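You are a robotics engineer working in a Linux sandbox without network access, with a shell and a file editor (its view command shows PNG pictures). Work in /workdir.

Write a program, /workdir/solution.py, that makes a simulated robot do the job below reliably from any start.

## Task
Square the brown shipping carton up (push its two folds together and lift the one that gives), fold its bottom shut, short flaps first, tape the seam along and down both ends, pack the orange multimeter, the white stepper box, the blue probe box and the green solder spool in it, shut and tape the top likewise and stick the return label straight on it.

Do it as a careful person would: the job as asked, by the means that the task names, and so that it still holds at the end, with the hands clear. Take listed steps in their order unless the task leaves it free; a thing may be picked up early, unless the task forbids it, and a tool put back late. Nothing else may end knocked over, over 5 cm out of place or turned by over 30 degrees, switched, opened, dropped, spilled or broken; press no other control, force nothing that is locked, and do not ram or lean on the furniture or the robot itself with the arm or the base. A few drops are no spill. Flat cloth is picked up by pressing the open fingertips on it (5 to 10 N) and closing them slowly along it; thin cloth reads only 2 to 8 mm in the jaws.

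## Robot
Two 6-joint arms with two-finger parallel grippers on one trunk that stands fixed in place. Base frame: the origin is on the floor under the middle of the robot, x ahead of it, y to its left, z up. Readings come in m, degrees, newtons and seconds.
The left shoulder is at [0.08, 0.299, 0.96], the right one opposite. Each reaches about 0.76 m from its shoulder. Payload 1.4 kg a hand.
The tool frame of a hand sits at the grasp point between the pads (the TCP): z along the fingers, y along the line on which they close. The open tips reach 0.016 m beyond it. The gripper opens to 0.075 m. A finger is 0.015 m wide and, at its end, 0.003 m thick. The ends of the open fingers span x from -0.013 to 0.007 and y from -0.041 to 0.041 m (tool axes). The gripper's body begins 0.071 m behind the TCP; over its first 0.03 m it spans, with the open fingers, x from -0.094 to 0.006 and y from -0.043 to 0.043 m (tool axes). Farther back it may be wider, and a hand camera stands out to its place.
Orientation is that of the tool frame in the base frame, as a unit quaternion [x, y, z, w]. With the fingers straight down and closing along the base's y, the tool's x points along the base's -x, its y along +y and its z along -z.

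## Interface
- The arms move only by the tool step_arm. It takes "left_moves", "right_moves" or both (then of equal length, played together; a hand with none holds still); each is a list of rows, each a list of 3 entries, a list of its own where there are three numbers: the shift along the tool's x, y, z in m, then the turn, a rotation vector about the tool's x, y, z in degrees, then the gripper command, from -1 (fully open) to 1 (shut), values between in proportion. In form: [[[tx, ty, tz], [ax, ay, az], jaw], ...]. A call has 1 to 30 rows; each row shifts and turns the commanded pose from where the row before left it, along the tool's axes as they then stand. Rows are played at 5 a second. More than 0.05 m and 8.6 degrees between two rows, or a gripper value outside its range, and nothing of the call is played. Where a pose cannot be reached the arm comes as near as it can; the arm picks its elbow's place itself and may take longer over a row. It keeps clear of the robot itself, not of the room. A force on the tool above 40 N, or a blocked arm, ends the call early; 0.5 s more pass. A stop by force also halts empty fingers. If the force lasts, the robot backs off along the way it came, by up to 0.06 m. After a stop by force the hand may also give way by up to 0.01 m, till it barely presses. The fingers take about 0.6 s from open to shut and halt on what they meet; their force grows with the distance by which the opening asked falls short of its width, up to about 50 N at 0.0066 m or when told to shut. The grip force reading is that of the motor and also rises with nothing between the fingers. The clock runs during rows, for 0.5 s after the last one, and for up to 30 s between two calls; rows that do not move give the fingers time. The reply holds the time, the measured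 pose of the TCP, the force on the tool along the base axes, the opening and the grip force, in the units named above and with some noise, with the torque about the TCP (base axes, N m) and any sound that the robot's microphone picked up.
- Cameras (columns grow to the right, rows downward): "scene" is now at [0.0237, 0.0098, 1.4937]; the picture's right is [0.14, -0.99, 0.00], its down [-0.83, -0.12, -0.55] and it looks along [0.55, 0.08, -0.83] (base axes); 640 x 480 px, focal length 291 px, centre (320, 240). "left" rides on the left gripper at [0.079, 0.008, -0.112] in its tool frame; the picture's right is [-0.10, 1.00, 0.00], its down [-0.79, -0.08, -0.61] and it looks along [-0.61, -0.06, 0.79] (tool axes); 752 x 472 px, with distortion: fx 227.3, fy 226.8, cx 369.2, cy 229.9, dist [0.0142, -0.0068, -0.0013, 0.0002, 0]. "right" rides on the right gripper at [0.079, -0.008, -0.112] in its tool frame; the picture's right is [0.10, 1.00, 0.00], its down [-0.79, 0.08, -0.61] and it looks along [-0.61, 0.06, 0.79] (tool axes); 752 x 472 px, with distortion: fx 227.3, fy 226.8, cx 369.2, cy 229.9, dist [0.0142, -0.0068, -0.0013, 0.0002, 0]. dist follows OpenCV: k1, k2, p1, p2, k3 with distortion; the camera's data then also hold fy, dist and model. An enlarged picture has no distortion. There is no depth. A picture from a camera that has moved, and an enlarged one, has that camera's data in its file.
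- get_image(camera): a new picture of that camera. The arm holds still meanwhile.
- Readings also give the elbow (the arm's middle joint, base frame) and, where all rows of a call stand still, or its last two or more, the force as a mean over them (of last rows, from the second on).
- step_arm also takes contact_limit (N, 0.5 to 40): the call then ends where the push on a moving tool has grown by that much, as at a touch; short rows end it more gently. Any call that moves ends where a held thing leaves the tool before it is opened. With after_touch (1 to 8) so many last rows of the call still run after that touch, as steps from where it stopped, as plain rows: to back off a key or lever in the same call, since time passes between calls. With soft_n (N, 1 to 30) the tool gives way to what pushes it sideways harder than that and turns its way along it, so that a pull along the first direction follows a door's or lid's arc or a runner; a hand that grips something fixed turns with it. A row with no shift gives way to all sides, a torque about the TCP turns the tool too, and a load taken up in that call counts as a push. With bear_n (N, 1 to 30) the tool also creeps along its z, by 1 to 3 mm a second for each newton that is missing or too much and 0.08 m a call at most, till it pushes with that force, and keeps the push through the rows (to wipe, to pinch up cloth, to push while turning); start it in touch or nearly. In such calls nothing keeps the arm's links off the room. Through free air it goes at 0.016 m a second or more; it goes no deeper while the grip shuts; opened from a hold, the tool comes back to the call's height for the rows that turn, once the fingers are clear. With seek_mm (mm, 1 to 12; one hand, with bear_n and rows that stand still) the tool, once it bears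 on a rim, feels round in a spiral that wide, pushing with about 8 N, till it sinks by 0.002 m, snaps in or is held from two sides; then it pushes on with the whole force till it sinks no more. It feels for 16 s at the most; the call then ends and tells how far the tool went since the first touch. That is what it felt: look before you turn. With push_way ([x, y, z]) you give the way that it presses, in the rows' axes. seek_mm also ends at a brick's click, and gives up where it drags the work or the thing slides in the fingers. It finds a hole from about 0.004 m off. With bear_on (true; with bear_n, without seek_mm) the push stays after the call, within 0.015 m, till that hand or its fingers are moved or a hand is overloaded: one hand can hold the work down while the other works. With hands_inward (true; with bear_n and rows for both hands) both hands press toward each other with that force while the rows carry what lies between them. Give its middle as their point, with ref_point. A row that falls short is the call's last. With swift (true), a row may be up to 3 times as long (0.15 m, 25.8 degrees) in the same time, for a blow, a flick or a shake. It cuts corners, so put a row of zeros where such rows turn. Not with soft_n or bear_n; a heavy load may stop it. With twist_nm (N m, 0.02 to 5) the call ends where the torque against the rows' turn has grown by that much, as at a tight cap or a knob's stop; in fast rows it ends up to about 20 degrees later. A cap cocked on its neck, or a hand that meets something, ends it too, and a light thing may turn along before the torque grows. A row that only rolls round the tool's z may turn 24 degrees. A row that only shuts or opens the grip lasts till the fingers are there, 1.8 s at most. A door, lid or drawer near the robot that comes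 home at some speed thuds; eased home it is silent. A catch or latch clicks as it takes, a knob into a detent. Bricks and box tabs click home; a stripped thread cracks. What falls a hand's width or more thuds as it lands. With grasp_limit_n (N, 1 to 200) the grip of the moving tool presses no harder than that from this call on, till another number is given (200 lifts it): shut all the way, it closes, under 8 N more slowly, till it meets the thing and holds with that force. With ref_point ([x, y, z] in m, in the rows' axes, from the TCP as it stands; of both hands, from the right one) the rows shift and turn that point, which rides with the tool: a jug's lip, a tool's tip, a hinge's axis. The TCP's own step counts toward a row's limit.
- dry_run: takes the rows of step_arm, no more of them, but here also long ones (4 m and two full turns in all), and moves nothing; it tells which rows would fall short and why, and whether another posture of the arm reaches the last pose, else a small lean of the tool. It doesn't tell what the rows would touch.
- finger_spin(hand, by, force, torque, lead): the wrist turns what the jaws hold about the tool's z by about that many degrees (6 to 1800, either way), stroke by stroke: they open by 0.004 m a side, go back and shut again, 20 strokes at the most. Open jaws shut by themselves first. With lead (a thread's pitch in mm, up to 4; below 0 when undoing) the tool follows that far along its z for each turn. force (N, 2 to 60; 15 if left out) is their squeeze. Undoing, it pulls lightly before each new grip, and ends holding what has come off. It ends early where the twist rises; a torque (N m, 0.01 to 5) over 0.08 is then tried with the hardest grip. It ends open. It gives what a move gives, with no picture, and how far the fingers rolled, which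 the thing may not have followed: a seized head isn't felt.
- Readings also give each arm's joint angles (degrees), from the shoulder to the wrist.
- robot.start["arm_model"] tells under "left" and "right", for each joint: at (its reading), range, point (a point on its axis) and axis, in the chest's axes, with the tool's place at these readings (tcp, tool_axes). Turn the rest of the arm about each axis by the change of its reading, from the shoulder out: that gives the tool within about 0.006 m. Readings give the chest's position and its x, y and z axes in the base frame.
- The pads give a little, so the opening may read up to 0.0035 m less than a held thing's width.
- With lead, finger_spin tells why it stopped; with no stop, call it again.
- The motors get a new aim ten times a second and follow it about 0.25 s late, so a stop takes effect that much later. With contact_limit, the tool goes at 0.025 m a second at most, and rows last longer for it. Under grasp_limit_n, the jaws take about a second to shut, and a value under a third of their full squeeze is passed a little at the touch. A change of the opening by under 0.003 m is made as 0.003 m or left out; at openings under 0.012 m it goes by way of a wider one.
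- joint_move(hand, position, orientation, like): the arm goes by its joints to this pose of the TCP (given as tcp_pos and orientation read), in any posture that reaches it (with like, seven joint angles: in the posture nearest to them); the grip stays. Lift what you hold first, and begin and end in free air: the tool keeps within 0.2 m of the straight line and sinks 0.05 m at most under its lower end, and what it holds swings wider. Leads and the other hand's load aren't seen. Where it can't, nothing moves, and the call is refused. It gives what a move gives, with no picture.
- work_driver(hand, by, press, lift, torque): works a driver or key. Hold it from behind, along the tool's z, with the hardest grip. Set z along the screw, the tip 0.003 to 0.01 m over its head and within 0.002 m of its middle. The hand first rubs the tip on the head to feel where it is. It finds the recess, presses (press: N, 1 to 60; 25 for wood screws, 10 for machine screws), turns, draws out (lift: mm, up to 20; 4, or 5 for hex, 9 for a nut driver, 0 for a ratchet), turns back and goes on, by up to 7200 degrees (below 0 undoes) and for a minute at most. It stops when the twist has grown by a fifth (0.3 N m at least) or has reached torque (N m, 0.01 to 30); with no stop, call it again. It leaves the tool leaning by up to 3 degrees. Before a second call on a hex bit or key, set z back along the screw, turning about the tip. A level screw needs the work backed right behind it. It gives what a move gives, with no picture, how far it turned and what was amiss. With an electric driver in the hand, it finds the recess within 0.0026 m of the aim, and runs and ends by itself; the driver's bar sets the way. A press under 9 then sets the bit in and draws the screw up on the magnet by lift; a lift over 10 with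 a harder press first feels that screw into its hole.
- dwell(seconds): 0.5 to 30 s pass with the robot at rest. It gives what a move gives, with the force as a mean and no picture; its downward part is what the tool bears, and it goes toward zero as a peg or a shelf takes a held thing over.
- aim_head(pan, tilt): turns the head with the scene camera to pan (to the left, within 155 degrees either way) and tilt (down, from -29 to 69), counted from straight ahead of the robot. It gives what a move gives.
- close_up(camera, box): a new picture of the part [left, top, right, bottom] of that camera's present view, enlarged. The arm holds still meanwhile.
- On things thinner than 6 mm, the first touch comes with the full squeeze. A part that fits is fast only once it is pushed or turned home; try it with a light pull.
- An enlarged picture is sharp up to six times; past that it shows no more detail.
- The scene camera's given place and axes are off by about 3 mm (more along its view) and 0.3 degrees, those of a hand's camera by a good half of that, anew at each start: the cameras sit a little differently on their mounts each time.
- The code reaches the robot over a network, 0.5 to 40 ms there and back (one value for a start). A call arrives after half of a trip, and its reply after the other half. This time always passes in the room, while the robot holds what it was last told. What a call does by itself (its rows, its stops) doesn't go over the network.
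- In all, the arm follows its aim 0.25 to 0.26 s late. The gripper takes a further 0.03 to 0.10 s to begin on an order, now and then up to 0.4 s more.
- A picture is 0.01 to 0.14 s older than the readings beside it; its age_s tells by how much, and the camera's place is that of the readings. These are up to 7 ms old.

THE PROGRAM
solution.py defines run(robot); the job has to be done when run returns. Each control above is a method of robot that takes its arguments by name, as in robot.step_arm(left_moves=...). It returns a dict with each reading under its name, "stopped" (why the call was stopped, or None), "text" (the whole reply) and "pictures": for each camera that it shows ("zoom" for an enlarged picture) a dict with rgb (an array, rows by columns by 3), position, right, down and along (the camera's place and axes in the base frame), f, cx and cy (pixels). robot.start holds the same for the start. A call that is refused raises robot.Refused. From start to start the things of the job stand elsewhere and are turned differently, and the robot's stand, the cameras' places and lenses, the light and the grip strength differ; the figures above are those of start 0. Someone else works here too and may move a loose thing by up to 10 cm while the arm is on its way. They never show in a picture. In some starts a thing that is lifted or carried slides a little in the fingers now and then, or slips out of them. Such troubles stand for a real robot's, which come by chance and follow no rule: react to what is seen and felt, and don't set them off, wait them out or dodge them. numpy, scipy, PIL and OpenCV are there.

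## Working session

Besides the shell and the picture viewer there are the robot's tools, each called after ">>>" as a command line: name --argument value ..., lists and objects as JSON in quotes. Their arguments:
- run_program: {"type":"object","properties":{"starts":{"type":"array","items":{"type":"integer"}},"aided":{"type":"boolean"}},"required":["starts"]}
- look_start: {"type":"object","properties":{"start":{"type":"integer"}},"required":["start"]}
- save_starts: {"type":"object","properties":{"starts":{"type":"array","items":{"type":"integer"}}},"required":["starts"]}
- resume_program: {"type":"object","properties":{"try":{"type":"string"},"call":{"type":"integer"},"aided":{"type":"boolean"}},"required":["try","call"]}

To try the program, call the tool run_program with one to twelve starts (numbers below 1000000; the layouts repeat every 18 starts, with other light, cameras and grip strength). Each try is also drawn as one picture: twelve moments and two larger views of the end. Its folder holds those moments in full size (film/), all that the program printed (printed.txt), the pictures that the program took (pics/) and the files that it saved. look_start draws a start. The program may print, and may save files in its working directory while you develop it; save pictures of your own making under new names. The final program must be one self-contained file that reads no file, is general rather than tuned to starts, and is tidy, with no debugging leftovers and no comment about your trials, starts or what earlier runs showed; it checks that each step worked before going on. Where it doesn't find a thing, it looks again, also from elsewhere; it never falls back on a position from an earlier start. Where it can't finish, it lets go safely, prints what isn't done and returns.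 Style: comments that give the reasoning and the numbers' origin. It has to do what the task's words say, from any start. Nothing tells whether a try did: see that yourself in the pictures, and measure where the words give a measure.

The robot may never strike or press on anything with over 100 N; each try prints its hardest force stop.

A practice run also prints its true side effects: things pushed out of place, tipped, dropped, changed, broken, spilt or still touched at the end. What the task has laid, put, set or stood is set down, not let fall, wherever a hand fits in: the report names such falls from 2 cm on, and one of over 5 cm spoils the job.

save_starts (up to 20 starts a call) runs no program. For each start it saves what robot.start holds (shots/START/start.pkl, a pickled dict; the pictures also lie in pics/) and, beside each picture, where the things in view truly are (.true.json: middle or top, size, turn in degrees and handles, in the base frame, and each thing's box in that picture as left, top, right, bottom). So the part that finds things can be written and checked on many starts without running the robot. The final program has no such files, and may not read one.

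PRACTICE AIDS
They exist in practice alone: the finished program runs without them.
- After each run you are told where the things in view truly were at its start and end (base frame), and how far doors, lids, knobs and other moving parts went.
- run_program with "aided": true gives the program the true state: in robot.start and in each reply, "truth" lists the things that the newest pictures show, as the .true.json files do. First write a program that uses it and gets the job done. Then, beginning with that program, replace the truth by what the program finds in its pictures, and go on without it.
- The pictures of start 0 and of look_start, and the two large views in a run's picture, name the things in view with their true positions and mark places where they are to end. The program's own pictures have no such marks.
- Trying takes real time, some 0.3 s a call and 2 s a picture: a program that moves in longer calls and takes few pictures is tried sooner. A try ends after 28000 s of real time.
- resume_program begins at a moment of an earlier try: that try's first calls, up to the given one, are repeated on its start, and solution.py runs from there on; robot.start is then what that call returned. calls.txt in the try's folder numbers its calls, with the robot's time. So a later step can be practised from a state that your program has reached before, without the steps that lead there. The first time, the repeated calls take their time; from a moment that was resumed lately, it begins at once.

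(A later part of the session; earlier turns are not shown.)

View /workdir/runs/002_start0/film.png

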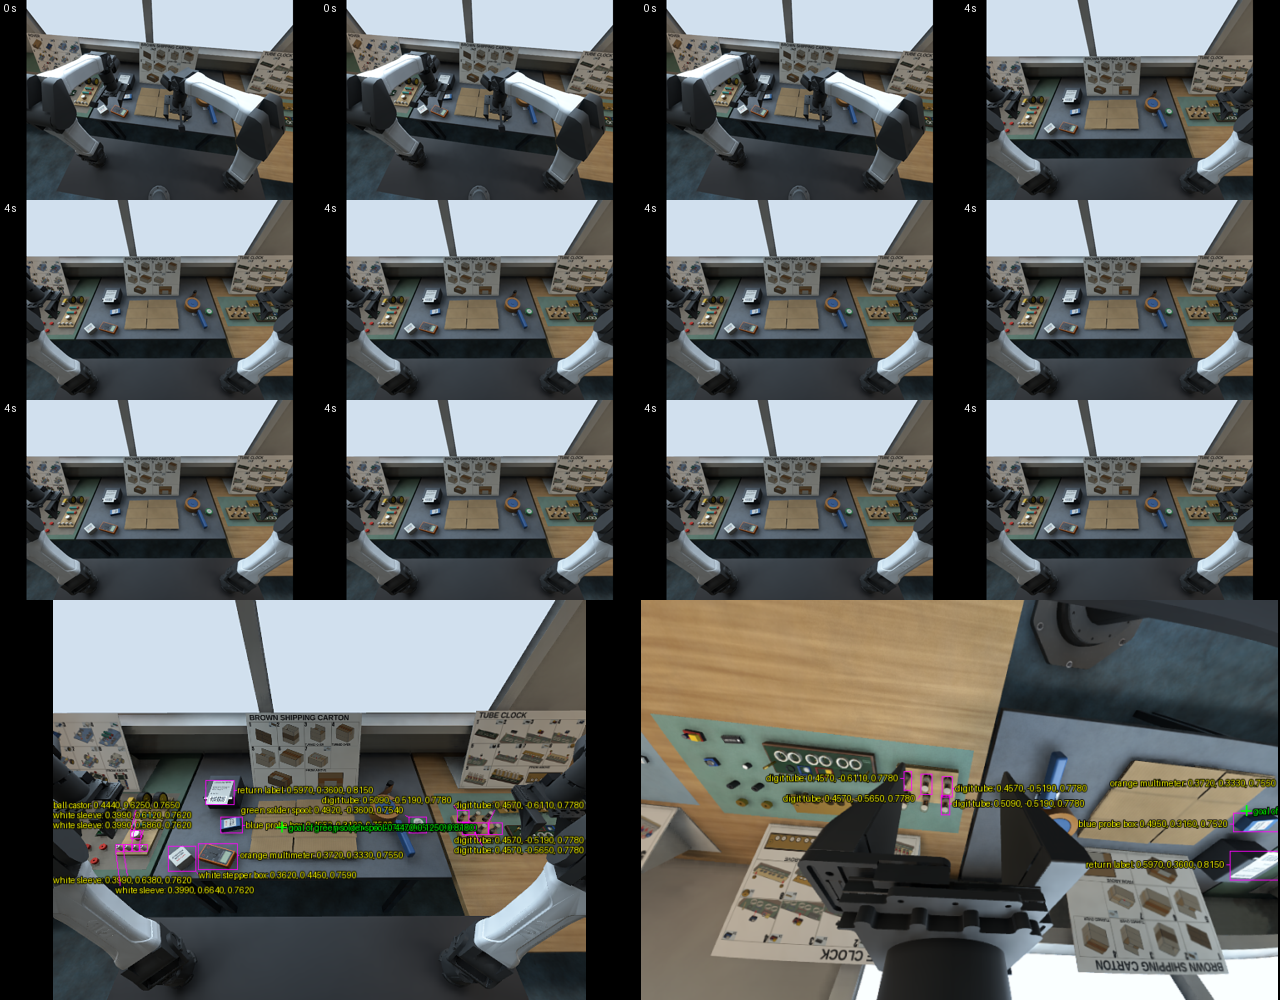

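View /workdir/runs/002_start0/pics/005_zoom.png

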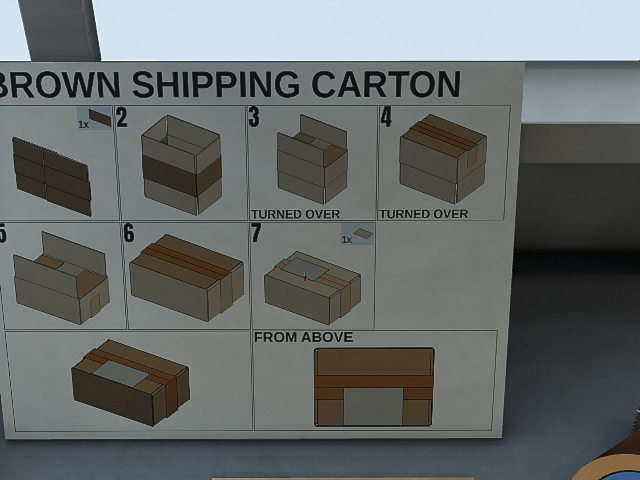

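View /workdir/runs/002_start0/pics/006_zoom.png

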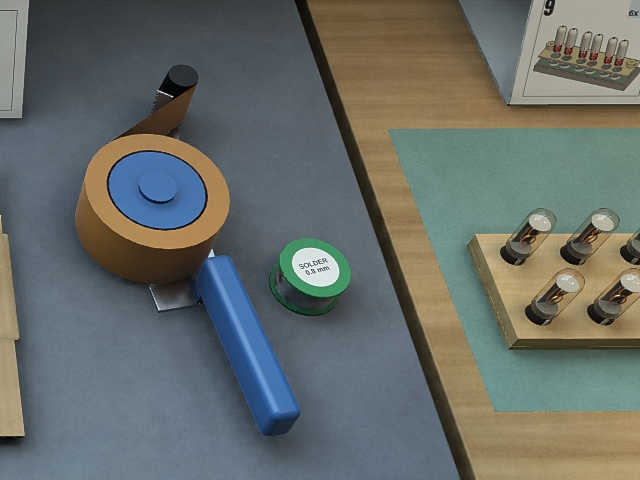

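View /workdir/runs/002_start0/pics/007_zoom.png

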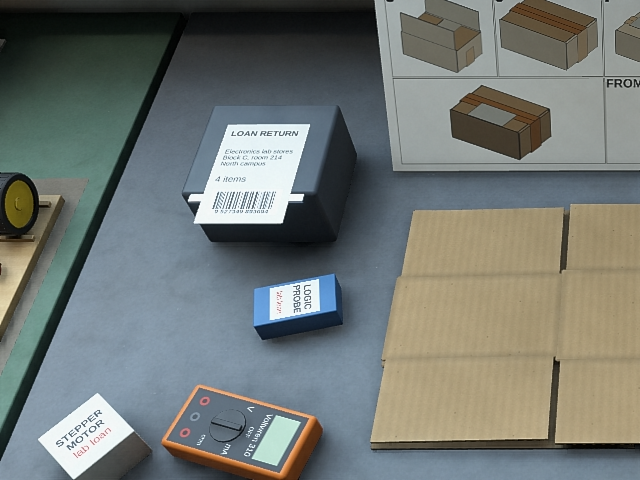

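View /workdir/runs/002_start0/pics/008_zoom.png

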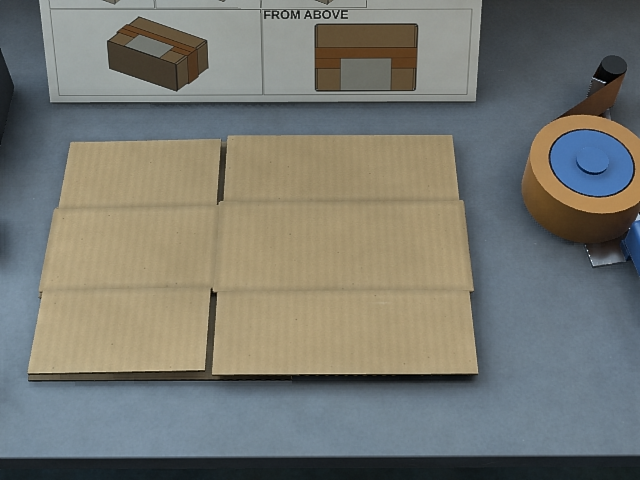

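```bash
cd /workdir; pip list 2>/dev/null | head -40; cat > kin_test.py <<'E'
import pickle,numpy as np
from scipy.spatial.transform import Rotation as Rot
np.set_printoptions(precision=4,suppress=True,linewidth=150)
for st in (0,11):
  s=pickle.load(open(f'shots/{st}/start.pkl','rb'))
  for h in ('left','right'):
    m=s['arm_model'][h]
    idx=[0,1,3,4,5,6]
    P=np.array(m['point'])[idx];A=np.array(m['axis'])[idx];q0=np.array(m['at'])[idx]
    A/=np.linalg.norm(A,axis=1)[:,None]
    def fk(q):
        R=np.eye(3);t=np.zeros(3);pts=[];ax=[]
        for i in range(6):
            pts.append(R@P[i]+t);ax.append(R@A[i])
            Ri=Rot.from_rotvec(A[i]*np.radians(q[i]-q0[i])).as_matrix()
            t=t+R@(P[i]-Ri@P[i]);R=R@Ri
        return R@np.array(m['tcp'])+t,R@np.array(m['tool_axes']).T,np.array(pts),np.array(ax)
    p,R,pts,ax=fk([0,0,90,0,90,0])
    print(st,h,p);print(R);print(np.hstack([pts,ax]))
E
python3 kin_test.py
```

```text
0 left [0.5653 0.3001 0.28  ]
[[-0.0002  0.      1.    ]
 [ 0.0001  1.     -0.    ]
 [-1.      0.0001 -0.0002]]
[[ 0.06    0.3    -0.0409  0.      0.     -1.    ]
 [ 0.08    0.2999 -0.     -0.      1.      0.    ]
 [ 0.0801  0.3     0.264  -0.      1.      0.    ]
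 [ 0.325   0.3     0.3239 -0.      1.     -0.    ]
 [ 0.399   0.3     0.3634  0.0002 -0.      1.    ]
 [ 0.4343  0.3     0.324  -1.      0.      0.0002]]
0 right [ 0.5653 -0.3     0.2801]
[[ 0.     -0.0001  1.    ]
 [ 0.0001  1.      0.0001]
 [-1.      0.0001 -0.    ]]
[[ 0.06   -0.3    -0.0409  0.      0.      1.    ]
 [ 0.0799 -0.3     0.     -0.      1.      0.    ]
 [ 0.08   -0.3     0.2641 -0.      1.      0.    ]
 [ 0.3249 -0.3     0.324  -0.      1.      0.    ]
 [ 0.399  -0.3     0.3636 -0.     -0.     -1.    ]
 [ 0.4343 -0.3     0.3241  1.      0.0001 -0.    ]]
11 left [0.5652 0.3    0.2801]
[[ 0.     -0.      1.    ]
 [-0.0001  1.     -0.    ]
 [-1.     -0.     -0.0001]]
[[ 0.06    0.3    -0.0409  0.      0.     -1.    ]
 [ 0.08    0.3     0.      0.      1.      0.    ]
 [ 0.0799  0.3     0.264   0.      1.      0.    ]
 [ 0.3249  0.2999  0.324   0.      1.      0.    ]
 [ 0.399   0.3     0.3636 -0.      0.0001  1.    ]
 [ 0.4343  0.3     0.3241 -1.      0.      0.0001]]
11 right [ 0.5653 -0.3     0.2799]
[[-0.     -0.0001  1.    ]
 [ 0.0001  1.      0.    ]
 [-1.      0.0001 -0.0001]]
[[ 0.06   -0.3    -0.0409  0.      0.      1.    ]
 [ 0.08   -0.2999 -0.     -0.      1.      0.    ]
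 [ 0.08   -0.3     0.264  -0.      1.      0.    ]
 [ 0.325  -0.2999  0.324  -0.      1.      0.    ]
 [ 0.399  -0.3     0.3635 -0.      0.     -1.    ]
 [ 0.4344 -0.3     0.324   1.      0.     -0.0001]]
```

```bash
mkdir -p /workdir/src && cd /workdir && cat > src/kin.py <<'E'
import numpy as np
import cv2
from scipy.optimize import least_squares
from scipy.spatial.transform import Rotation

UP = np.array([0.0, 0.0, 1.0])
SIDE = {"left": 1.0, "right": -1.0}


def vec(*values):
    return np.array(values, float)


def unit(v):
    return np.asarray(v, float) / np.linalg.norm(v)


def rot(axis, degrees):
    return Rotation.from_rotvec(unit(axis) * np.radians(degrees)).as_matrix()


def rotvec(R):
    return np.degrees(Rotation.from_matrix(R).as_rotvec())


def wrap(angle, period=360.0):
    return (angle + period / 2) % period - period / 2


def pose(p=(0, 0, 0), R=None):
    T = np.eye(4)
    T[:3, 3] = p
    if R is not None:
        T[:3, :3] = R
    return T


def inv(T):
    return pose(-T[:3, :3].T @ T[:3, 3], T[:3, :3].T)


def apply(T, points):
    return np.asarray(points, float) @ T[:3, :3].T + T[:3, 3]


def axes(z, x):
    """Tool axes with the fingers along z and the camera's side (+x) as near to x as may be."""
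    z = unit(z)
    x = unit(np.asarray(x, float) - z * (z @ np.asarray(x, float)))
    return np.column_stack([x, np.cross(z, x), z])


def blend(A, B, s):
    turn = Rotation.from_matrix(A[:3, :3].T @ B[:3, :3]).as_rotvec()
    return pose(A[:3, 3] + s * (B[:3, 3] - A[:3, 3]), A[:3, :3] @ Rotation.from_rotvec(turn * s).as_matrix())


# Link lengths and joint ranges, read from robot.start["arm_model"] (the same for both arms).
UPPER_ARM, FOREARM, FOREARM_RISE, WRIST_LINK, HAND, HAND_OFFSET = 0.264, 0.245, 0.060, 0.074, 0.1663, 0.044
SHOULDER_Z, YAW_AXIS_X, YAW_AXIS_Y, SHOULDER_AHEAD = 0.96, 0.06, 0.30, 0.02
JOINT_LOW = vec(-148, -88, 2, -88, 2, -118)
JOINT_HIGH = vec(173, 118, 175, 88, 178, 118)


def links(hand, q):
    """Frames of the six joints (each after its turn) and of the tool, for joint angles q."""
    s = SIDE[hand]
    steps = [((YAW_AXIS_X, s * YAW_AXIS_Y, SHOULDER_Z), (0, 0, -s), q[0]),
             ((SHOULDER_AHEAD, 0, 0), (0, 1, 0), q[1]),
             ((0, 0, UPPER_ARM), (0, 1, 0), q[2] - 90),
             ((FOREARM, 0, FOREARM_RISE), (0, 1, 0), q[3]),
             ((WRIST_LINK, 0, 0), (0, 0, s), q[4] - 90),
             ((0, 0, 0), (-s, 0, 0), q[5])]
    T, frames = np.eye(4), []
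    for offset, axis, angle in steps:
        T = T @ pose(offset, rot(axis, angle))
        frames.append(T)
    frames.append(T @ pose((HAND, 0, -HAND_OFFSET), axes((1, 0, 0), (0, 0, -1))))
    return frames


def solve_joints(hand, T):
    """Joint angles (elbow up) for a tool pose, and their least distance from a limit in degrees."""
    s = SIDE[hand]
    R = T[:3, :3]
    wrist = apply(T, (-HAND_OFFSET, 0, -HAND)) - vec(YAW_AXIS_X, s * YAW_AXIS_Y, SHOULDER_Z)
    yaw = np.degrees(np.arctan2(wrist[1], wrist[0]))
    back = rot(UP, -yaw)
    z = back @ R[:, 2]
    pitch = np.degrees(np.arctan2(-z[2], z[0]))
    pitch += 360 * (pitch < -120)
    swing = np.degrees(np.arcsin(np.clip(z[1], -1, 1)))
    x = (rot((0, 1, 0), pitch) @ rot(UP, swing)).T @ back @ R[:, 0]
    roll = np.degrees(np.arctan2(x[1], -x[2]))
    ahead = np.hypot(*wrist[:2]) - SHOULDER_AHEAD - WRIST_LINK * np.cos(np.radians(pitch))
    above = wrist[2] + WRIST_LINK * np.sin(np.radians(pitch))
    fore, reach = np.hypot(FOREARM, FOREARM_RISE), np.hypot(ahead, above)
    cos_elbow = (reach ** 2 - UPPER_ARM ** 2 - fore ** 2) / (2 * UPPER_ARM * fore)
    bend = np.arccos(np.clip(cos_elbow, -1, 1))
    q2 = np.degrees(np.arctan2(ahead, above) - np.arctan2(fore * np.sin(bend), UPPER_ARM + fore * np.cos(bend)))
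    q3 = np.degrees(bend + np.arctan2(FOREARM_RISE, FOREARM))
    q = vec(-s * yaw, q2, q3, pitch - q2 - q3 + 90, 90 + s * swing, -s * roll)
    stretch = np.degrees(bend) - 15 if cos_elbow < 1 else -15 - 1000 * (reach - UPPER_ARM - fore)
    return q, min(np.min(q - JOINT_LOW), np.min(JOINT_HIGH - q), stretch)
E
cat > kin_test.py <<'E'
import pickle,sys
sys.path.insert(0,'src')
from kin import *
np.set_printoptions(precision=4,suppress=True,linewidth=150)
for st in (0,11,3):
  s=pickle.load(open(f'shots/{st}/start.pkl','rb'))
  for h in ('left','right'):
    q=np.array(s['arm_model'][h]['at'])[[0,1,3,4,5,6]]
    T=links(h,q)[-1]
    Tm=pose(s[h+'_tcp_pos'],Rotation.from_quat(s[h+'_orientation']).as_matrix())
    print(T[:3,3]-Tm[:3,3],rotvec(T[:3,:3].T@Tm[:3,:3]),solve_joints(h,Tm)[0]-q,solve_joints(h,Tm)[1])
rng=np.random.default_rng(0)
for h in ('left','right'):
  for i in range(3):
    q=np.array([rng.uniform(-60,60),rng.uniform(0,60),rng.uniform(40,130),rng.uniform(-60,60),rng.uniform(20,160),rng.uniform(-100,100)])
    print(solve_joints(h,links(h,q)[-1])[0]-q)
E
python3 kin_test.py
cat > solution.py <<'E'
import numpy as np, cv2
def run(robot):
    r=robot.joint_move(hand='right',position=[0.30,-0.42,1.02],orientation=[0,1,0,0])
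    def p(r): print(r['t'],r['right_tcp_pos'],r['right_orientation'],r['right_wrist_force'],r['stopped'])
    p(r)
    for i in range(3):
        r=robot.step_arm(right_moves=[[[0,0,0],[0,0,0],-1]]*2); p(r)
    print(r['text']); print(r.keys(), r['pictures'].keys())
    for i in range(2):
        r=robot.step_arm(right_moves=[[[-0.04,0,0.02],[0,0,0],-1]]*2); p(r)
        r=robot.step_arm(right_moves=[[[0.04,0,-0.02],[0,0,0],-1]]*2); p(r)
    for i in range(6):
        r=robot.step_arm(right_moves=[[[0,0.002,0],[0,0,0],-1]]); p(r)
    for i in range(6):
        r=robot.step_arm(right_moves=[[[0,0,0.003],[0,0,0],-1]]); p(r)
    r=robot.dwell(seconds=1);p(r)
    print(robot.dry_run(right_moves=[[[-0.5,0,0.0],[0,0,0],-1]])['text'])
E
```

```text
[ 0.0002 -0.0003  0.0001] [ 0.0033 -0.0028  0.0098] [-0.0494 -0.0465  0.076  -0.0329 -0.0042 -0.0592] 19.2429202890131
[ 0.     -0.0001 -0.0001] [-0.0174  0.0068 -0.0386] [ 0.0087  0.0138 -0.0395  0.0181 -0.0169 -0.0298] 15.801879432862648
[ 0.0001 -0.0003 -0.0001] [ 0.0154  0.0408 -0.0416] [-0.0652 -0.0014 -0.0036  0.0431 -0.0233 -0.0239] 19.026919747225108
[-0.0002 -0.0003  0.0002] [ 0.0612 -0.0177 -0.0251] [ 0.0723 -0.0316  0.0935 -0.1     0.0517  0.0463] 14.679973190274367
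[ 0.0001 -0.0002 -0.0002] [-0.0039 -0.0316 -0.0113] [-0.0209 -0.0648  0.0422 -0.008   0.0093 -0.0102] 16.568036114169104
[ 0.     -0.0002 -0.0001] [-0.0949 -0.0313 -0.073 ] [ 0.007  -0.0433  0.0372 -0.0675 -0.0677 -0.0648] 5.797521810612864
[ 0. -0.  0.  0.  0. -0.]
[-0. -0.  0. -0.  0. -0.]
[ 0. -0. -0.  0.  0.  0.]
[ 0. -0.  0. -0.  0.  0.]
[-0.  0.  0. -0.  0. -0.]
[ 0.  0.  0. -0.  0.  0.]
```

>>> run_program --starts '[0]'

```text
start 0: the program ran to its end; ended at 18 s after 22 calls; force stops 0; side effects: none; picture: runs/003_start0/film.png
truly, at the start (base frame, m): brown shipping carton middle [0.487, 0.125, 0.742], turned -90.0 degrees; orange multimeter middle [0.372, 0.333, 0.755], turned 164.0 degrees; brown shipping carton inside top [0.447, 0.125, 0.818], turned -90.0 degrees; white stepper box middle [0.362, 0.445, 0.759], turned -40.0 degrees; blue probe box middle [0.495, 0.316, 0.752], turned -167.0 degrees; green solder spool middle [0.492, -0.36, 0.754], turned -75.0 degrees; return label middle [0.597, 0.36, 0.815], turned -90.0 degrees; brown shipping carton back bottom flap middle [0.403, -0.025, 0.751], turned to 0.0 degrees (shut 90.0, open 0.0); brown shipping carton left bottom flap middle [0.407, 0.16, 0.748], turned to 0.0 degrees (shut 90.0, open 0.0); brown shipping carton front bottom flap middle [0.403, 0.125, 0.742], turned to 0.0 degrees (shut 90.0, open 0.0); brown shipping carton back wall middle [0.487, -0.025, 0.751], turned to 178.0 degrees (shut 90.0, open 0.0); brown shipping carton left wall middle [0.487, 0.16, 0.748], turned to 2.0 degrees (shut 90.0, open 0.0); brown shipping carton left top flap middle [0.567, 0.16, 0.748], turned to 0.0 degrees (shut 90.0, open 0.0); brown shipping carton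 back top flap middle [0.571, -0.025, 0.751], turned to 0.0 degrees (shut 90.0, open 0.0); white sleeve middle [0.399, 0.586, 0.762], turned 90.0 degrees; label feeder middle [0.623, 0.36, 0.777], turned -90.0 degrees
truly, at the end (base frame, m): brown shipping carton middle [0.487, 0.125, 0.742], turned -90.0 degrees; orange multimeter middle [0.372, 0.333, 0.755], turned 164.0 degrees; brown shipping carton inside top [0.447, 0.125, 0.818], turned -90.0 degrees; white stepper box middle [0.362, 0.445, 0.759], turned -40.0 degrees; blue probe box middle [0.495, 0.316, 0.752], turned -167.0 degrees; green solder spool middle [0.492, -0.36, 0.754], turned -75.0 degrees; return label middle [0.597, 0.36, 0.815], turned -90.0 degrees; brown shipping carton left bottom flap middle [0.407, 0.16, 0.748], turned to 0.0 degrees (shut 90.0, open 0.0); brown shipping carton front bottom flap middle [0.403, 0.125, 0.742], turned to 0.0 degrees (shut 90.0, open 0.0); digit tube middle [0.457, -0.519, 0.778], turned -82.0 degrees; brown shipping carton left wall middle [0.487, 0.16, 0.748], turned to 2.0 degrees (shut 90.0, open 0.0); digit tube middle [0.457, -0.565, 0.778], turned -104.0 degrees; digit tube middle [0.509, -0.519, 0.778], turned -95.0 degrees; digit tube middle [0.457, -0.611, 0.778], turned -65.0 degrees; digit tube middle [0.509, -0.565, 0.778], turned -78.0 degrees; tube rack middle [0.483, -0.565, 0.748], turned -90.0 degrees
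truly, parts that move: brown shipping carton back bottom flap turns from 90 (shut) to 0 (open) degrees: 0 at the start, 0 to 0 on the way, 0 at the end; brown shipping carton left bottom flap turns from 90 (shut) to 0 (open) degrees: 0 at the start, 0 to 0 on the way, 0 at the end; brown shipping carton front bottom flap turns from 90 (shut) to 0 (open) degrees: 0 at the start, 0 to 0 on the way, 0 at the end; brown shipping carton back wall turns from 90 (shut) to 0 (open) degrees: 178 at the start, 178 to 178 on the way, 178 at the end; brown shipping carton left wall turns from 90 (shut) to 0 (open) degrees: 2 at the start, 2 to 2 on the way, 2 at the end; brown shipping carton left top flap turns from 90 (shut) to 0 (open) degrees: 0 at the start, 0 to 0 on the way, 0 at the end; brown shipping carton back top flap turns from 90 (shut) to 0 (open) degrees: 0 at the start, 0 to 0 on the way, 0 at the end
_wrist_force: [1.8, -1.5, -1.3]
right_mean force: [2.32, -0.83, -1.84]
right_ft_torque: [-0.04, -0.13, -0.1]
right_width: 0.075
right_finger_force: 0.0
right_joint angles: [-22.9, 10.0, 0.0, 86.4, 84.1, 90.0, -22.3]
right_elbow: [0.1209, -0.3261, 1.22]
right joints allow a turn about the tool's z of: [150.0, -100.0]
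chest position: [0.0001, -0.0001, 0.9599]
chest axes: [[1.0, 0.0, 0.0], [0.0, 1.0, 0.0], [0.0, 0.0, 1.0]]
head pan, tilt: [8.0, 56.6]
dict_keys(['stopped', 'text', 't', 'left_tcp_pos', 'left_orientation', 'left_wrist_force', 'left_mean force', 'left_ft_torque', 'left_width', 'left_finger_force', 'left_joint angles', 'left_elbow', 'right_tcp_pos', 'right_orientation', 'right_wrist_force', 'right_mean force', 'right_ft_torque', 'right_width', 'right_finger_force', 'right_joint angles', 'right_elbow', "right joints allow a turn about the tool's z of", 'chest position', 'chest axes', 'head pan, tilt', 'pictures']) dict_keys([])
5.2 [0.3696, -0.4205, 0.9813] [-0.008, 1.0, 0.005, -0.015] [-7.8, 1.8, -4.9] None
6.2 [0.3088, -0.4213, 1.0238] [0.006, 1.0, -0.007, 0.016] [3.8, -1.4, 5.0] None
7.1 [0.3695, -0.4205, 0.9808] [-0.007, 1.0, 0.005, -0.015] [-7.4, 1.2, -4.0] None
8.0 [0.3085, -0.423, 1.0235] [0.007, 1.0, -0.007, 0.016] [5.2, -0.1, 3.8] None
8.8 [0.3059, -0.4212, 1.0208] [0.003, 1.0, -0.003, 0.009] [4.2, -2.3, 2.4] None
9.5 [0.306, -0.4206, 1.0209] [0.001, 1.0, -0.004, 0.008] [4.9, -2.2, 3.2] None
10.2 [0.3057, -0.4202, 1.0205] [0.001, 1.0, -0.004, 0.007] [5.0, -2.9, 2.8] None
10.9 [0.3056, -0.4175, 1.0192] [-0.003, 1.0, -0.002, 0.005] [5.3, -4.1, 3.3] None
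11.7 [0.3054, -0.4157, 1.0187] [-0.003, 1.0, -0.002, 0.004] [4.0, -3.6, 4.2] None
12.4 [0.3061, -0.4146, 1.0187] [-0.003, 1.0, -0.001, 0.004] [5.4, -4.0, 3.8] None
13.1 [0.3031, -0.4133, 1.0155] [-0.003, 1.0, 0.002, -0.003] [6.9, -3.9, 3.8] None
13.9 [0.3015, -0.4121, 1.0128] [-0.003, 1.0, 0.003, -0.009] [6.6, -4.2, 3.6] None
14.6 [0.2986, -0.4106, 1.0094] [-0.003, 1.0, 0.006, -0.016] [6.9, -4.2, 3.7] None
15.3 [0.2973, -0.4104, 1.0061] [-0.003, 1.0, 0.007, -0.018] [7.1, -4.8, 4.5] None
16.1 [0.2977, -0.4103, 1.0037] [-0.003, 1.0, 0.007, -0.017] [6.7, -5.0, 4.3] None
16.8 [0.297, -0.4103, 1.0008] [-0.003, 1.0, 0.007, -0.017] [6.9, -4.1, 4.1] None
18.3 [0.2976, -0.4103, 1.0002] [-0.003, 1.0, 0.007, -0.017] [7.5, -4.3, 3.8] None
right hand would fall short: row 1 (row 1: joint 4 at its end (1 is at the shoulder); short by 0.4 m and 0.0 degrees; no clear posture reaches the last pose from here)
```

```bash
cd /workdir && cat > src/rig.py <<'E'
from kin import *

HANDS = ("left", "right")
OPEN, SHUT = -1.0, 1.0
MAX_OPENING = 0.075


def jaw_for(width):
    return float(np.clip(1 - 2 * width / MAX_OPENING, -1, 1))


class Failed(Exception):
    """A step that cannot be finished."""


class Camera:
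    """A picture with its pinhole model (the lens distortion is taken out)."""

    def __init__(self, picture):
        self.rgb = np.ascontiguousarray(picture["rgb"])
        self.K = np.array([[picture["f"], 0, picture["cx"]], [0, picture.get("fy", picture["f"]), picture["cy"]], [0, 0, 1.0]])
        if picture.get("dist") is not None and np.any(picture["dist"]):
            self.rgb = cv2.undistort(self.rgb, self.K, np.asarray(picture["dist"], float))
        R = np.column_stack([picture["right"], picture["down"], picture["along"]])
        self.T = pose(picture["position"], Rotation.from_matrix(R).as_matrix())

    def project(self, points):
        c = apply(inv(self.T), points) @ self.K.T
        return c[..., :2] / np.maximum(c[..., 2:], 1e-6)

    def rays(self, pixels):
        pixels = np.asarray(pixels, float)
        return np.concatenate([pixels, np.ones(pixels.shape[:-1] + (1,))], -1) @ np.linalg.inv(self.K).T @ self.T[:3, :3].T

    def on_plane(self, pixels, point, normal=UP):
        rays = self.rays(pixels)
        return self.T[:3, 3] + rays * (((np.asarray(point) - self.T[:3, 3]) @ normal) / (rays @ normal))[..., None]

    def at_height(self, pixels, z):
        return self.on_plane(pixels, (0, 0, z))


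class Rig:
    """The robot, with the poses last commanded kept so that moves can be given in the base frame."""

    def __init__(self, robot):
        self.robot = robot
        self.reply = robot.start
        self.aim = {h: self.read(h) for h in HANDS}
        self.jaw = {h: OPEN for h in HANDS}

    def read(self, hand):
        return pose(self.reply[hand + "_tcp_pos"], Rotation.from_quat(self.reply[hand + "_orientation"]).as_matrix())

    def joints(self, hand):
        return np.array(self.reply[hand + "_joint angles"])[[0, 1, 3, 4, 5, 6]]

    def force(self, hand):
        return np.array(self.reply.get(hand + "_mean force", self.reply[hand + "_wrist_force"]))

    def width(self, hand):
        return self.reply[hand + "_width"]

    def play(self, paths, jaws=None, speed=0.04, turn=7.0, **options):
        """Move through the given poses (per hand, equally many), at most speed metres and turn degrees a row."""
        paths = {h: [p] if np.ndim(p) == 2 else list(p) for h, p in paths.items()}
        self.jaw.update(jaws or {})
        rows = {h: [] for h in paths}
        last = {h: self.aim[h] for h in paths}
        for k in range(len(next(iter(paths.values())))):
            gaps = [inv(last[h]) @ paths[h][k] for h in paths]
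            count = max(1, *(int(np.ceil(max(np.linalg.norm(g[:3, 3]) / speed, np.linalg.norm(rotvec(g[:3, :3])) / turn) - 1e-6)) for g in gaps))
            for h in paths:
                rows[h] += [blend(last[h], paths[h][k], (i + 1) / count) for i in range(count)]
                last[h] = paths[h][k]
        for first in range(0, len(next(iter(rows.values()))), 30):
            moves = {}
            for h in rows:
                moves[h + "_moves"] = []
                for T in rows[h][first:first + 30]:
                    step = inv(self.aim[h]) @ T
                    moves[h + "_moves"].append([step[:3, 3].tolist(), rotvec(step[:3, :3]).tolist(), self.jaw[h]])
                    self.aim[h] = T
            self.reply = self.robot.step_arm(**moves, **options)
            if self.reply["stopped"]:
                for h in rows:
                    self.aim[h] = self.read(h)
                return False
        return True

    def swing(self, hand, T):
        q = solve_joints(hand, T)[0]
        self.reply = self.robot.joint_move(hand=hand, position=T[:3, 3].tolist(), orientation=Rotation.from_matrix(T[:3, :3]).as_quat().tolist(),
                                           like=np.insert(q, 2, 0.0).tolist())
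        self.aim[hand] = T
E
cat > build.py <<'E'
"""Concatenate src parts into solution.py:  python3 build.py part1 part2 ..."""
import sys,re,os
parts=sys.argv[1:]
names=[os.path.basename(f)[:-3] for f in os.listdir('src') if f.endswith('.py')]
out=[]
for p in parts:
    f=p if p.endswith('.py') else f'src/{p}.py'
    t=open(f).read()
    t=re.sub(r'^from (%s) import .*\n'%'|'.join(names),'',t,flags=re.M)
    out.append(t.strip('\n'))
open('solution.py','w').write('\n\n\n'.join(out)+'\n')
compile(open('solution.py').read(),'solution.py','exec')
E
mkdir -p exp; cat > exp/e1.py <<'E'
def cam_look(hand,target,az,el,dist):
    """tool pose so that the hand camera looks at target from azimuth az (direction of view), elevation el"""
    d=vec(np.cos(np.radians(az))*np.cos(np.radians(el)),np.sin(np.radians(az))*np.cos(np.radians(el)),-np.sin(np.radians(el)))
    # target seen 25 deg above picture centre => view direction is 13 deg off tool z toward -x
    best=None
    for sgn in (1,-1):
        R=axes(d,sgn*UP if el<89 else -d)
        R=R@rot((0,1,0),10)
        T=pose(target-d*dist-R@vec(0.079,0,-0.112),R)
        m=solve_joints(hand,T)[1]
        if best is None or m>best[0]: best=(m,T)
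    return best
def run(robot):
    g=Rig(robot)
    g.swing('left',pose((0.30,0.52,1.02),axes((0,0,-1),(-1,0,0))))
    tgt=vec(0.53,-0.25,0.77)
    for az,el,dist in [(0,75,0.27),(40,50,0.27),(-45,50,0.28),(70,45,0.28),(-20,35,0.3)]:
        m,T=cam_look('right',tgt,az,el,dist)
        print(az,el,m,T[:3,3].round(3))
        if m<2: continue
        g.swing('right',T)
        g.play({'right':[T,T]})
        c=Camera(robot.get_image(camera='right')['pictures']['right'])
        u,v=c.project(tgt)
        robot.close_up(camera='right',box=[int(u-120),max(0,int(v-90)),int(u+120),max(0,int(v-90))+180])
    # gripper from the head camera
    robot.aim_head(pan=0,tilt=52)
    for R in (axes((0,1,0),(-1,0,0)),axes((1,0.3,-1),(-1,0,0)),):
        T=pose((0.40,0.0,0.98),R)
        print(solve_joints('right',T))
        g.swing('right',T)
        c=Camera(robot.get_image(camera='scene')['pictures']['scene'])
        u,v=c.project(apply(T,(0,0,-0.08)))
        robot.close_up(camera='scene',box=[int(u-90),int(v-68),int(u+90),int(v+68)])
E
python3 build.py kin rig exp/e1.py
```

```text
(no output)
```

>>> run_program --starts '[0]'

```text
start 0: the program ran to its end; ended at 14 s after 24 calls; force stops 0; side effects: none; picture: runs/004_start0/film.png
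truly, at the start (base frame, m): brown shipping carton middle [0.487, 0.125, 0.742], turned -90.0 degrees; orange multimeter middle [0.372, 0.333, 0.755], turned 164.0 degrees; brown shipping carton inside top [0.447, 0.125, 0.818], turned -90.0 degrees; white stepper box middle [0.362, 0.445, 0.759], turned -40.0 degrees; blue probe box middle [0.495, 0.316, 0.752], turned -167.0 degrees; green solder spool middle [0.492, -0.36, 0.754], turned -75.0 degrees; return label middle [0.597, 0.36, 0.815], turned -90.0 degrees; brown shipping carton back bottom flap middle [0.403, -0.025, 0.751], turned to 0.0 degrees (shut 90.0, open 0.0); brown shipping carton left bottom flap middle [0.407, 0.16, 0.748], turned to 0.0 degrees (shut 90.0, open 0.0); brown shipping carton front bottom flap middle [0.403, 0.125, 0.742], turned to 0.0 degrees (shut 90.0, open 0.0); brown shipping carton back wall middle [0.487, -0.025, 0.751], turned to 178.0 degrees (shut 90.0, open 0.0); brown shipping carton left wall middle [0.487, 0.16, 0.748], turned to 2.0 degrees (shut 90.0, open 0.0); brown shipping carton left top flap middle [0.567, 0.16, 0.748], turned to 0.0 degrees (shut 90.0, open 0.0); brown shipping carton back top flap middle [0.571, -0.025, 0.751], turned to 0.0 degrees (shut 90.0, open 0.0); white sleeve middle [0.399, 0.586, 0.762], turned 90.0 degrees; label feeder middle [0.623, 0.36, 0.777], turned -90.0 degrees
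truly, at the end (base frame, m): brown shipping carton middle [0.487, 0.125, 0.742], turned -90.0 degrees; orange multimeter middle [0.372, 0.333, 0.755], turned 164.0 degrees; brown shipping carton inside top [0.447, 0.125, 0.818], turned -90.0 degrees; white stepper box middle [0.362, 0.445, 0.759], turned -40.0 degrees; blue probe box middle [0.495, 0.316, 0.752], turned -167.0 degrees; green solder spool middle [0.492, -0.36, 0.754], turned -75.0 degrees; return label middle [0.597, 0.36, 0.815], turned -90.0 degrees; brown shipping carton back bottom flap middle [0.403, -0.025, 0.751], turned to 0.0 degrees (shut 90.0, open 0.0); brown shipping carton back wall middle [0.487, -0.025, 0.751], turned to 178.0 degrees (shut 90.0, open 0.0); brown shipping carton front bottom flap middle [0.403, 0.125, 0.742], turned to 0.0 degrees (shut 90.0, open 0.0); brown shipping carton left bottom flap middle [0.407, 0.16, 0.748], turned to 0.0 degrees (shut 90.0, open 0.0); white sleeve middle [0.399, 0.586, 0.762], turned 90.0 degrees; brown shipping carton left wall middle [0.487, 0.16, 0.748], turned to 2.0 degrees (shut 90.0, open 0.0); brown shipping carton back top flap middle [0.571, -0.025, 0.751], turned to 0.0 degrees (shut 90.0, open 0.0); white sleeve middle [0.399, 0.612, 0.762], turned 90.0 degrees; white sleeve middle [0.399, 0.638, 0.762], turned 90.0 degrees
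truly, parts that move: brown shipping carton back bottom flap turns from 90 (shut) to 0 (open) degrees: 0 at the start, 0 to 0 on the way, 0 at the end; brown shipping carton left bottom flap turns from 90 (shut) to 0 (open) degrees: 0 at the start, 0 to 0 on the way, 0 at the end; brown shipping carton front bottom flap turns from 90 (shut) to 0 (open) degrees: 0 at the start, 0 to 0 on the way, 0 at the end; brown shipping carton back wall turns from 90 (shut) to 0 (open) degrees: 178 at the start, 178 to 178 on the way, 178 at the end; brown shipping carton left wall turns from 90 (shut) to 0 (open) degrees: 2 at the start, 2 to 2 on the way, 2 at the end; brown shipping carton left top flap turns from 90 (shut) to 0 (open) degrees: 0 at the start, 0 to 0 on the way, 0 at the end; brown shipping carton back top flap turns from 90 (shut) to 0 (open) degrees: 0 at the start, 0 to 0 on the way, 0 at the end; brown shipping carton right wall turns from 90 (shut) to 0 (open) degrees: 2 at the start, 2 to 2 on the way, 2 at the end
0 75 -35.19672309187265 [ 0.549 -0.25   0.926]
40 50 46.67296593697053 [ 0.492 -0.282  0.919]
-45 50 33.168769546292296 [ 0.491 -0.211  0.927]
70 45 23.71005984219059 [ 0.478 -0.392  0.839]
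-20 35 51.08611659028304 [ 0.426 -0.212  0.919]
(array([ 19.19694623,  35.38805508, 119.08427515, -64.47233022,
        19.19694623,  90.        ]), np.float64(17.196946228796833))
(array([ 45.00015554,   9.64388784, 103.61090598,  24.15482127,
       110.02212096,  43.8751711 ]), np.float64(63.845178725785416))
```

```bash
cd /workdir; cat > mont.py <<'E'
"""mont.py out cols scale files..."""
import sys,cv2,numpy as np,os
out,cols,sc=sys.argv[1],int(sys.argv[2]),float(sys.argv[3]);fs=sys.argv[4:]
ims=[]
for f in fs:
    im=cv2.imread(f);im=cv2.resize(im,None,fx=sc,fy=sc,interpolation=cv2.INTER_AREA)
    cv2.putText(im,os.path.basename(f)[:-4],(4,14),0,0.45,(0,255,255),1);ims.append(im)
h=max(i.shape[0] for i in ims);w=max(i.shape[1] for i in ims)
ims=[cv2.copyMakeBorder(i,0,h-i.shape[0],0,w-i.shape[1],0) for i in ims]
while len(ims)%cols: ims.append(np.zeros_like(ims[0]))
cv2.imwrite(out,np.vstack([np.hstack(ims[i:i+cols]) for i in range(0,len(ims),cols)]))
E
ls runs/004_start0/pics/*zoom.png; python3 mont.py pics/m.png 2 1 $(ls runs/004_start0/pics/*zoom.png)
```

```text
runs/004_start0/pics/005_zoom.png
runs/004_start0/pics/010_zoom.png
runs/004_start0/pics/014_zoom.png
runs/004_start0/pics/018_zoom.png
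runs/004_start0/pics/023_zoom.png
runs/004_start0/pics/026_zoom.png
```

View /workdir/pics/m.png

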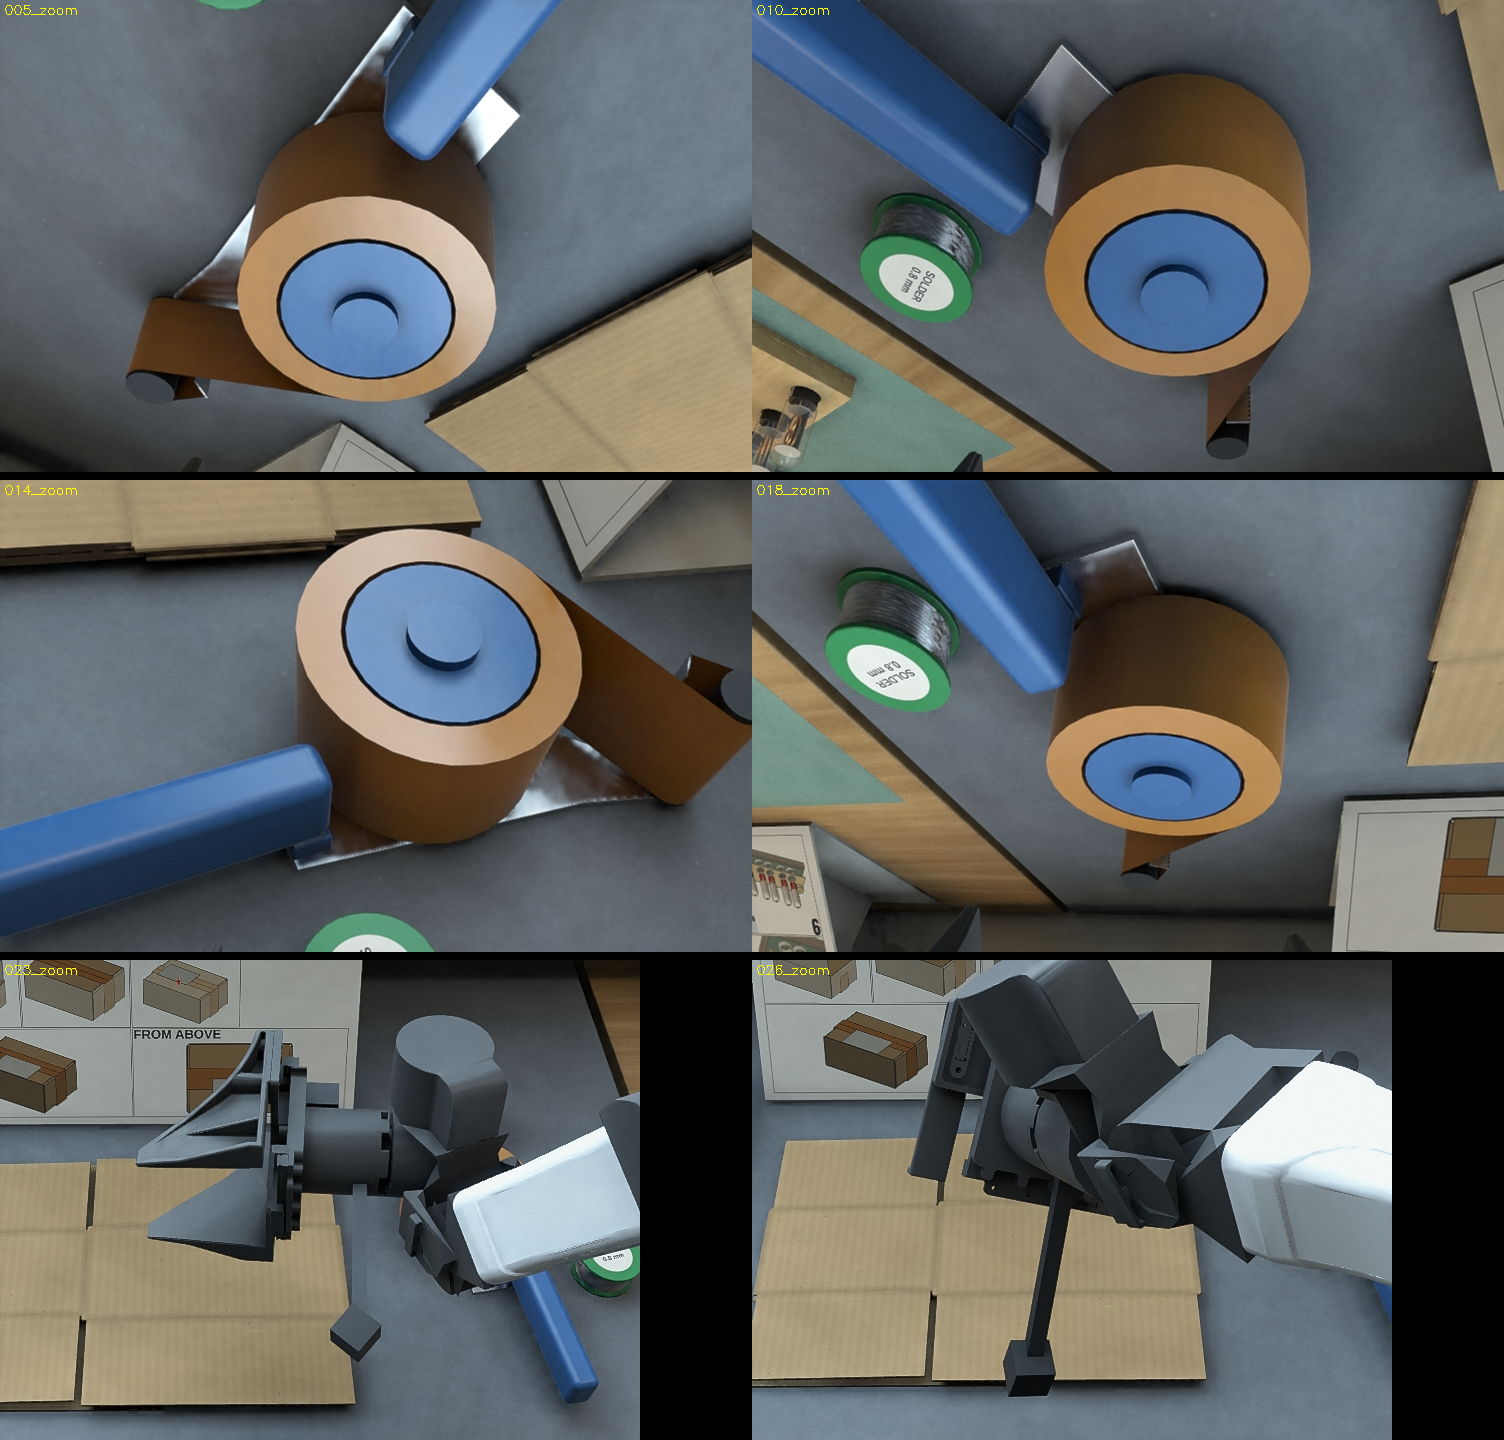

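```bash
cd /workdir; cat > exp/e2.py <<'E'
import pickle
def cam_look(hand,target,az,el,dist):
    d=vec(np.cos(np.radians(az))*np.cos(np.radians(el)),np.sin(np.radians(az))*np.cos(np.radians(el)),-np.sin(np.radians(el)))
    best=None
    for sgn in (1,-1):
        R=axes(d,sgn*UP if el<89 else -d)
        R=R@rot((0,1,0),15)
        T=pose(target-d*dist-R@vec(0.079,0,-0.112),R)
        m=solve_joints(hand,T)[1]
        if best is None or m>best[0]: best=(m,T)
    return best
def run(robot):
    g=Rig(robot)
    g.swing('left',pose((0.30,0.52,1.02),axes((0,0,-1),(-1,0,0))))
    g.swing('right',pose((0.30,-0.52,1.02),axes((0,0,-1),(-1,0,0))))
    robot.aim_head(pan=0,tilt=52)
    c=Camera(robot.get_image(camera='scene')['pictures']['scene'])
    tgt=vec(0.64,-0.27,0.77)
    for t in (tgt,vec(0.53,-0.25,0.77),vec(0.44,-0.28,0.77)):
        u,v=c.project(t)
        robot.close_up(camera='scene',box=[int(u-53),int(v-40),int(u+53),int(v+40)])
    for az,el,dist in [(-70,45,0.25),(-10,62,0.25),(-85,65,0.25),(60,50,0.25)]:
        m,T=cam_look('right',tgt,az,el,dist)
        print(az,el,m,T[:3,3].round(3))
        if m<2: continue
        g.swing('right',T)
        g.play({'right':[T,T]})
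        c=Camera(robot.get_image(camera='right')['pictures']['right'])
        u,v=c.project(tgt)
        robot.close_up(camera='right',box=[int(u-63),max(0,int(v-40)),int(u+63),max(0,int(v-40))+80])
E
python3 build.py kin rig exp/e2.py
```

```text
(no output)
```

>>> run_program --starts '[0]'

```text
start 0: the program ran to its end; ended at 7 s after 11 calls; force stops 0; side effects: none; picture: runs/005_start0/film.png
truly, at the start (base frame, m): brown shipping carton middle [0.487, 0.125, 0.742], turned -90.0 degrees; orange multimeter middle [0.372, 0.333, 0.755], turned 164.0 degrees; brown shipping carton inside top [0.447, 0.125, 0.818], turned -90.0 degrees; white stepper box middle [0.362, 0.445, 0.759], turned -40.0 degrees; blue probe box middle [0.495, 0.316, 0.752], turned -167.0 degrees; green solder spool middle [0.492, -0.36, 0.754], turned -75.0 degrees; return label middle [0.597, 0.36, 0.815], turned -90.0 degrees; brown shipping carton back bottom flap middle [0.403, -0.025, 0.751], turned to 0.0 degrees (shut 90.0, open 0.0); brown shipping carton left bottom flap middle [0.407, 0.16, 0.748], turned to 0.0 degrees (shut 90.0, open 0.0); brown shipping carton front bottom flap middle [0.403, 0.125, 0.742], turned to 0.0 degrees (shut 90.0, open 0.0); brown shipping carton back wall middle [0.487, -0.025, 0.751], turned to 178.0 degrees (shut 90.0, open 0.0); brown shipping carton left wall middle [0.487, 0.16, 0.748], turned to 2.0 degrees (shut 90.0, open 0.0); brown shipping carton left top flap middle [0.567, 0.16, 0.748], turned to 0.0 degrees (shut 90.0, open 0.0); brown shipping carton back top flap middle [0.571, -0.025, 0.751], turned to 0.0 degrees (shut 90.0, open 0.0); white sleeve middle [0.399, 0.586, 0.762], turned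 90.0 degrees; label feeder middle [0.623, 0.36, 0.777], turned -90.0 degrees
truly, at the end (base frame, m): brown shipping carton middle [0.487, 0.125, 0.742], turned -90.0 degrees; orange multimeter middle [0.372, 0.333, 0.755], turned 164.0 degrees; brown shipping carton inside top [0.447, 0.125, 0.818], turned -90.0 degrees; white stepper box middle [0.362, 0.445, 0.759], turned -40.0 degrees; blue probe box middle [0.495, 0.316, 0.752], turned -167.0 degrees; green solder spool middle [0.492, -0.36, 0.754], turned -75.0 degrees; return label middle [0.597, 0.36, 0.815], turned -90.0 degrees; blue tape gun middle [0.511, -0.261, 0.769], turned 10.0 degrees; digit tube middle [0.509, -0.519, 0.778], turned -95.0 degrees; digit tube middle [0.457, -0.519, 0.778], turned -82.0 degrees; digit tube middle [0.509, -0.565, 0.778], turned -78.0 degrees; tube rack middle [0.483, -0.565, 0.748], turned -90.0 degrees; digit tube middle [0.457, -0.565, 0.778], turned -104.0 degrees; digit tube middle [0.509, -0.611, 0.778], turned -118.0 degrees; white sleeve middle [0.399, 0.586, 0.762], turned 90.0 degrees; white sleeve middle [0.399, 0.612, 0.762], turned 90.0 degrees
truly, parts that move: brown shipping carton back bottom flap turns from 90 (shut) to 0 (open) degrees: 0 at the start, 0 to 0 on the way, 0 at the end; brown shipping carton left bottom flap turns from 90 (shut) to 0 (open) degrees: 0 at the start, 0 to 0 on the way, 0 at the end; brown shipping carton front bottom flap turns from 90 (shut) to 0 (open) degrees: 0 at the start, 0 to 0 on the way, 0 at the end; brown shipping carton back wall turns from 90 (shut) to 0 (open) degrees: 178 at the start, 178 to 178 on the way, 178 at the end; brown shipping carton left wall turns from 90 (shut) to 0 (open) degrees: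 2 at the start, 2 to 2 on the way, 2 at the end; brown shipping carton left top flap turns from 90 (shut) to 0 (open) degrees: 0 at the start, 0 to 0 on the way, 0 at the end; brown shipping carton back top flap turns from 90 (shut) to 0 (open) degrees: 0 at the start, 0 to 0 on the way, 0 at the end
-70 45 -59.3645760286811 [ 0.622 -0.221  0.889]
-10 62 -45.50041891485105 [ 0.543 -0.253  0.855]
-85 65 -89.05586353600063 [ 0.639 -0.262  0.9  ]
60 50 19.804553763738596 [ 0.583 -0.369  0.833]
```

```bash
cd /workdir; python3 mont.py pics/m.png 2 1 $(ls runs/005_start0/pics/*zoom.png | sed -n '2p;4,8p')
```

```text
(no output)
```

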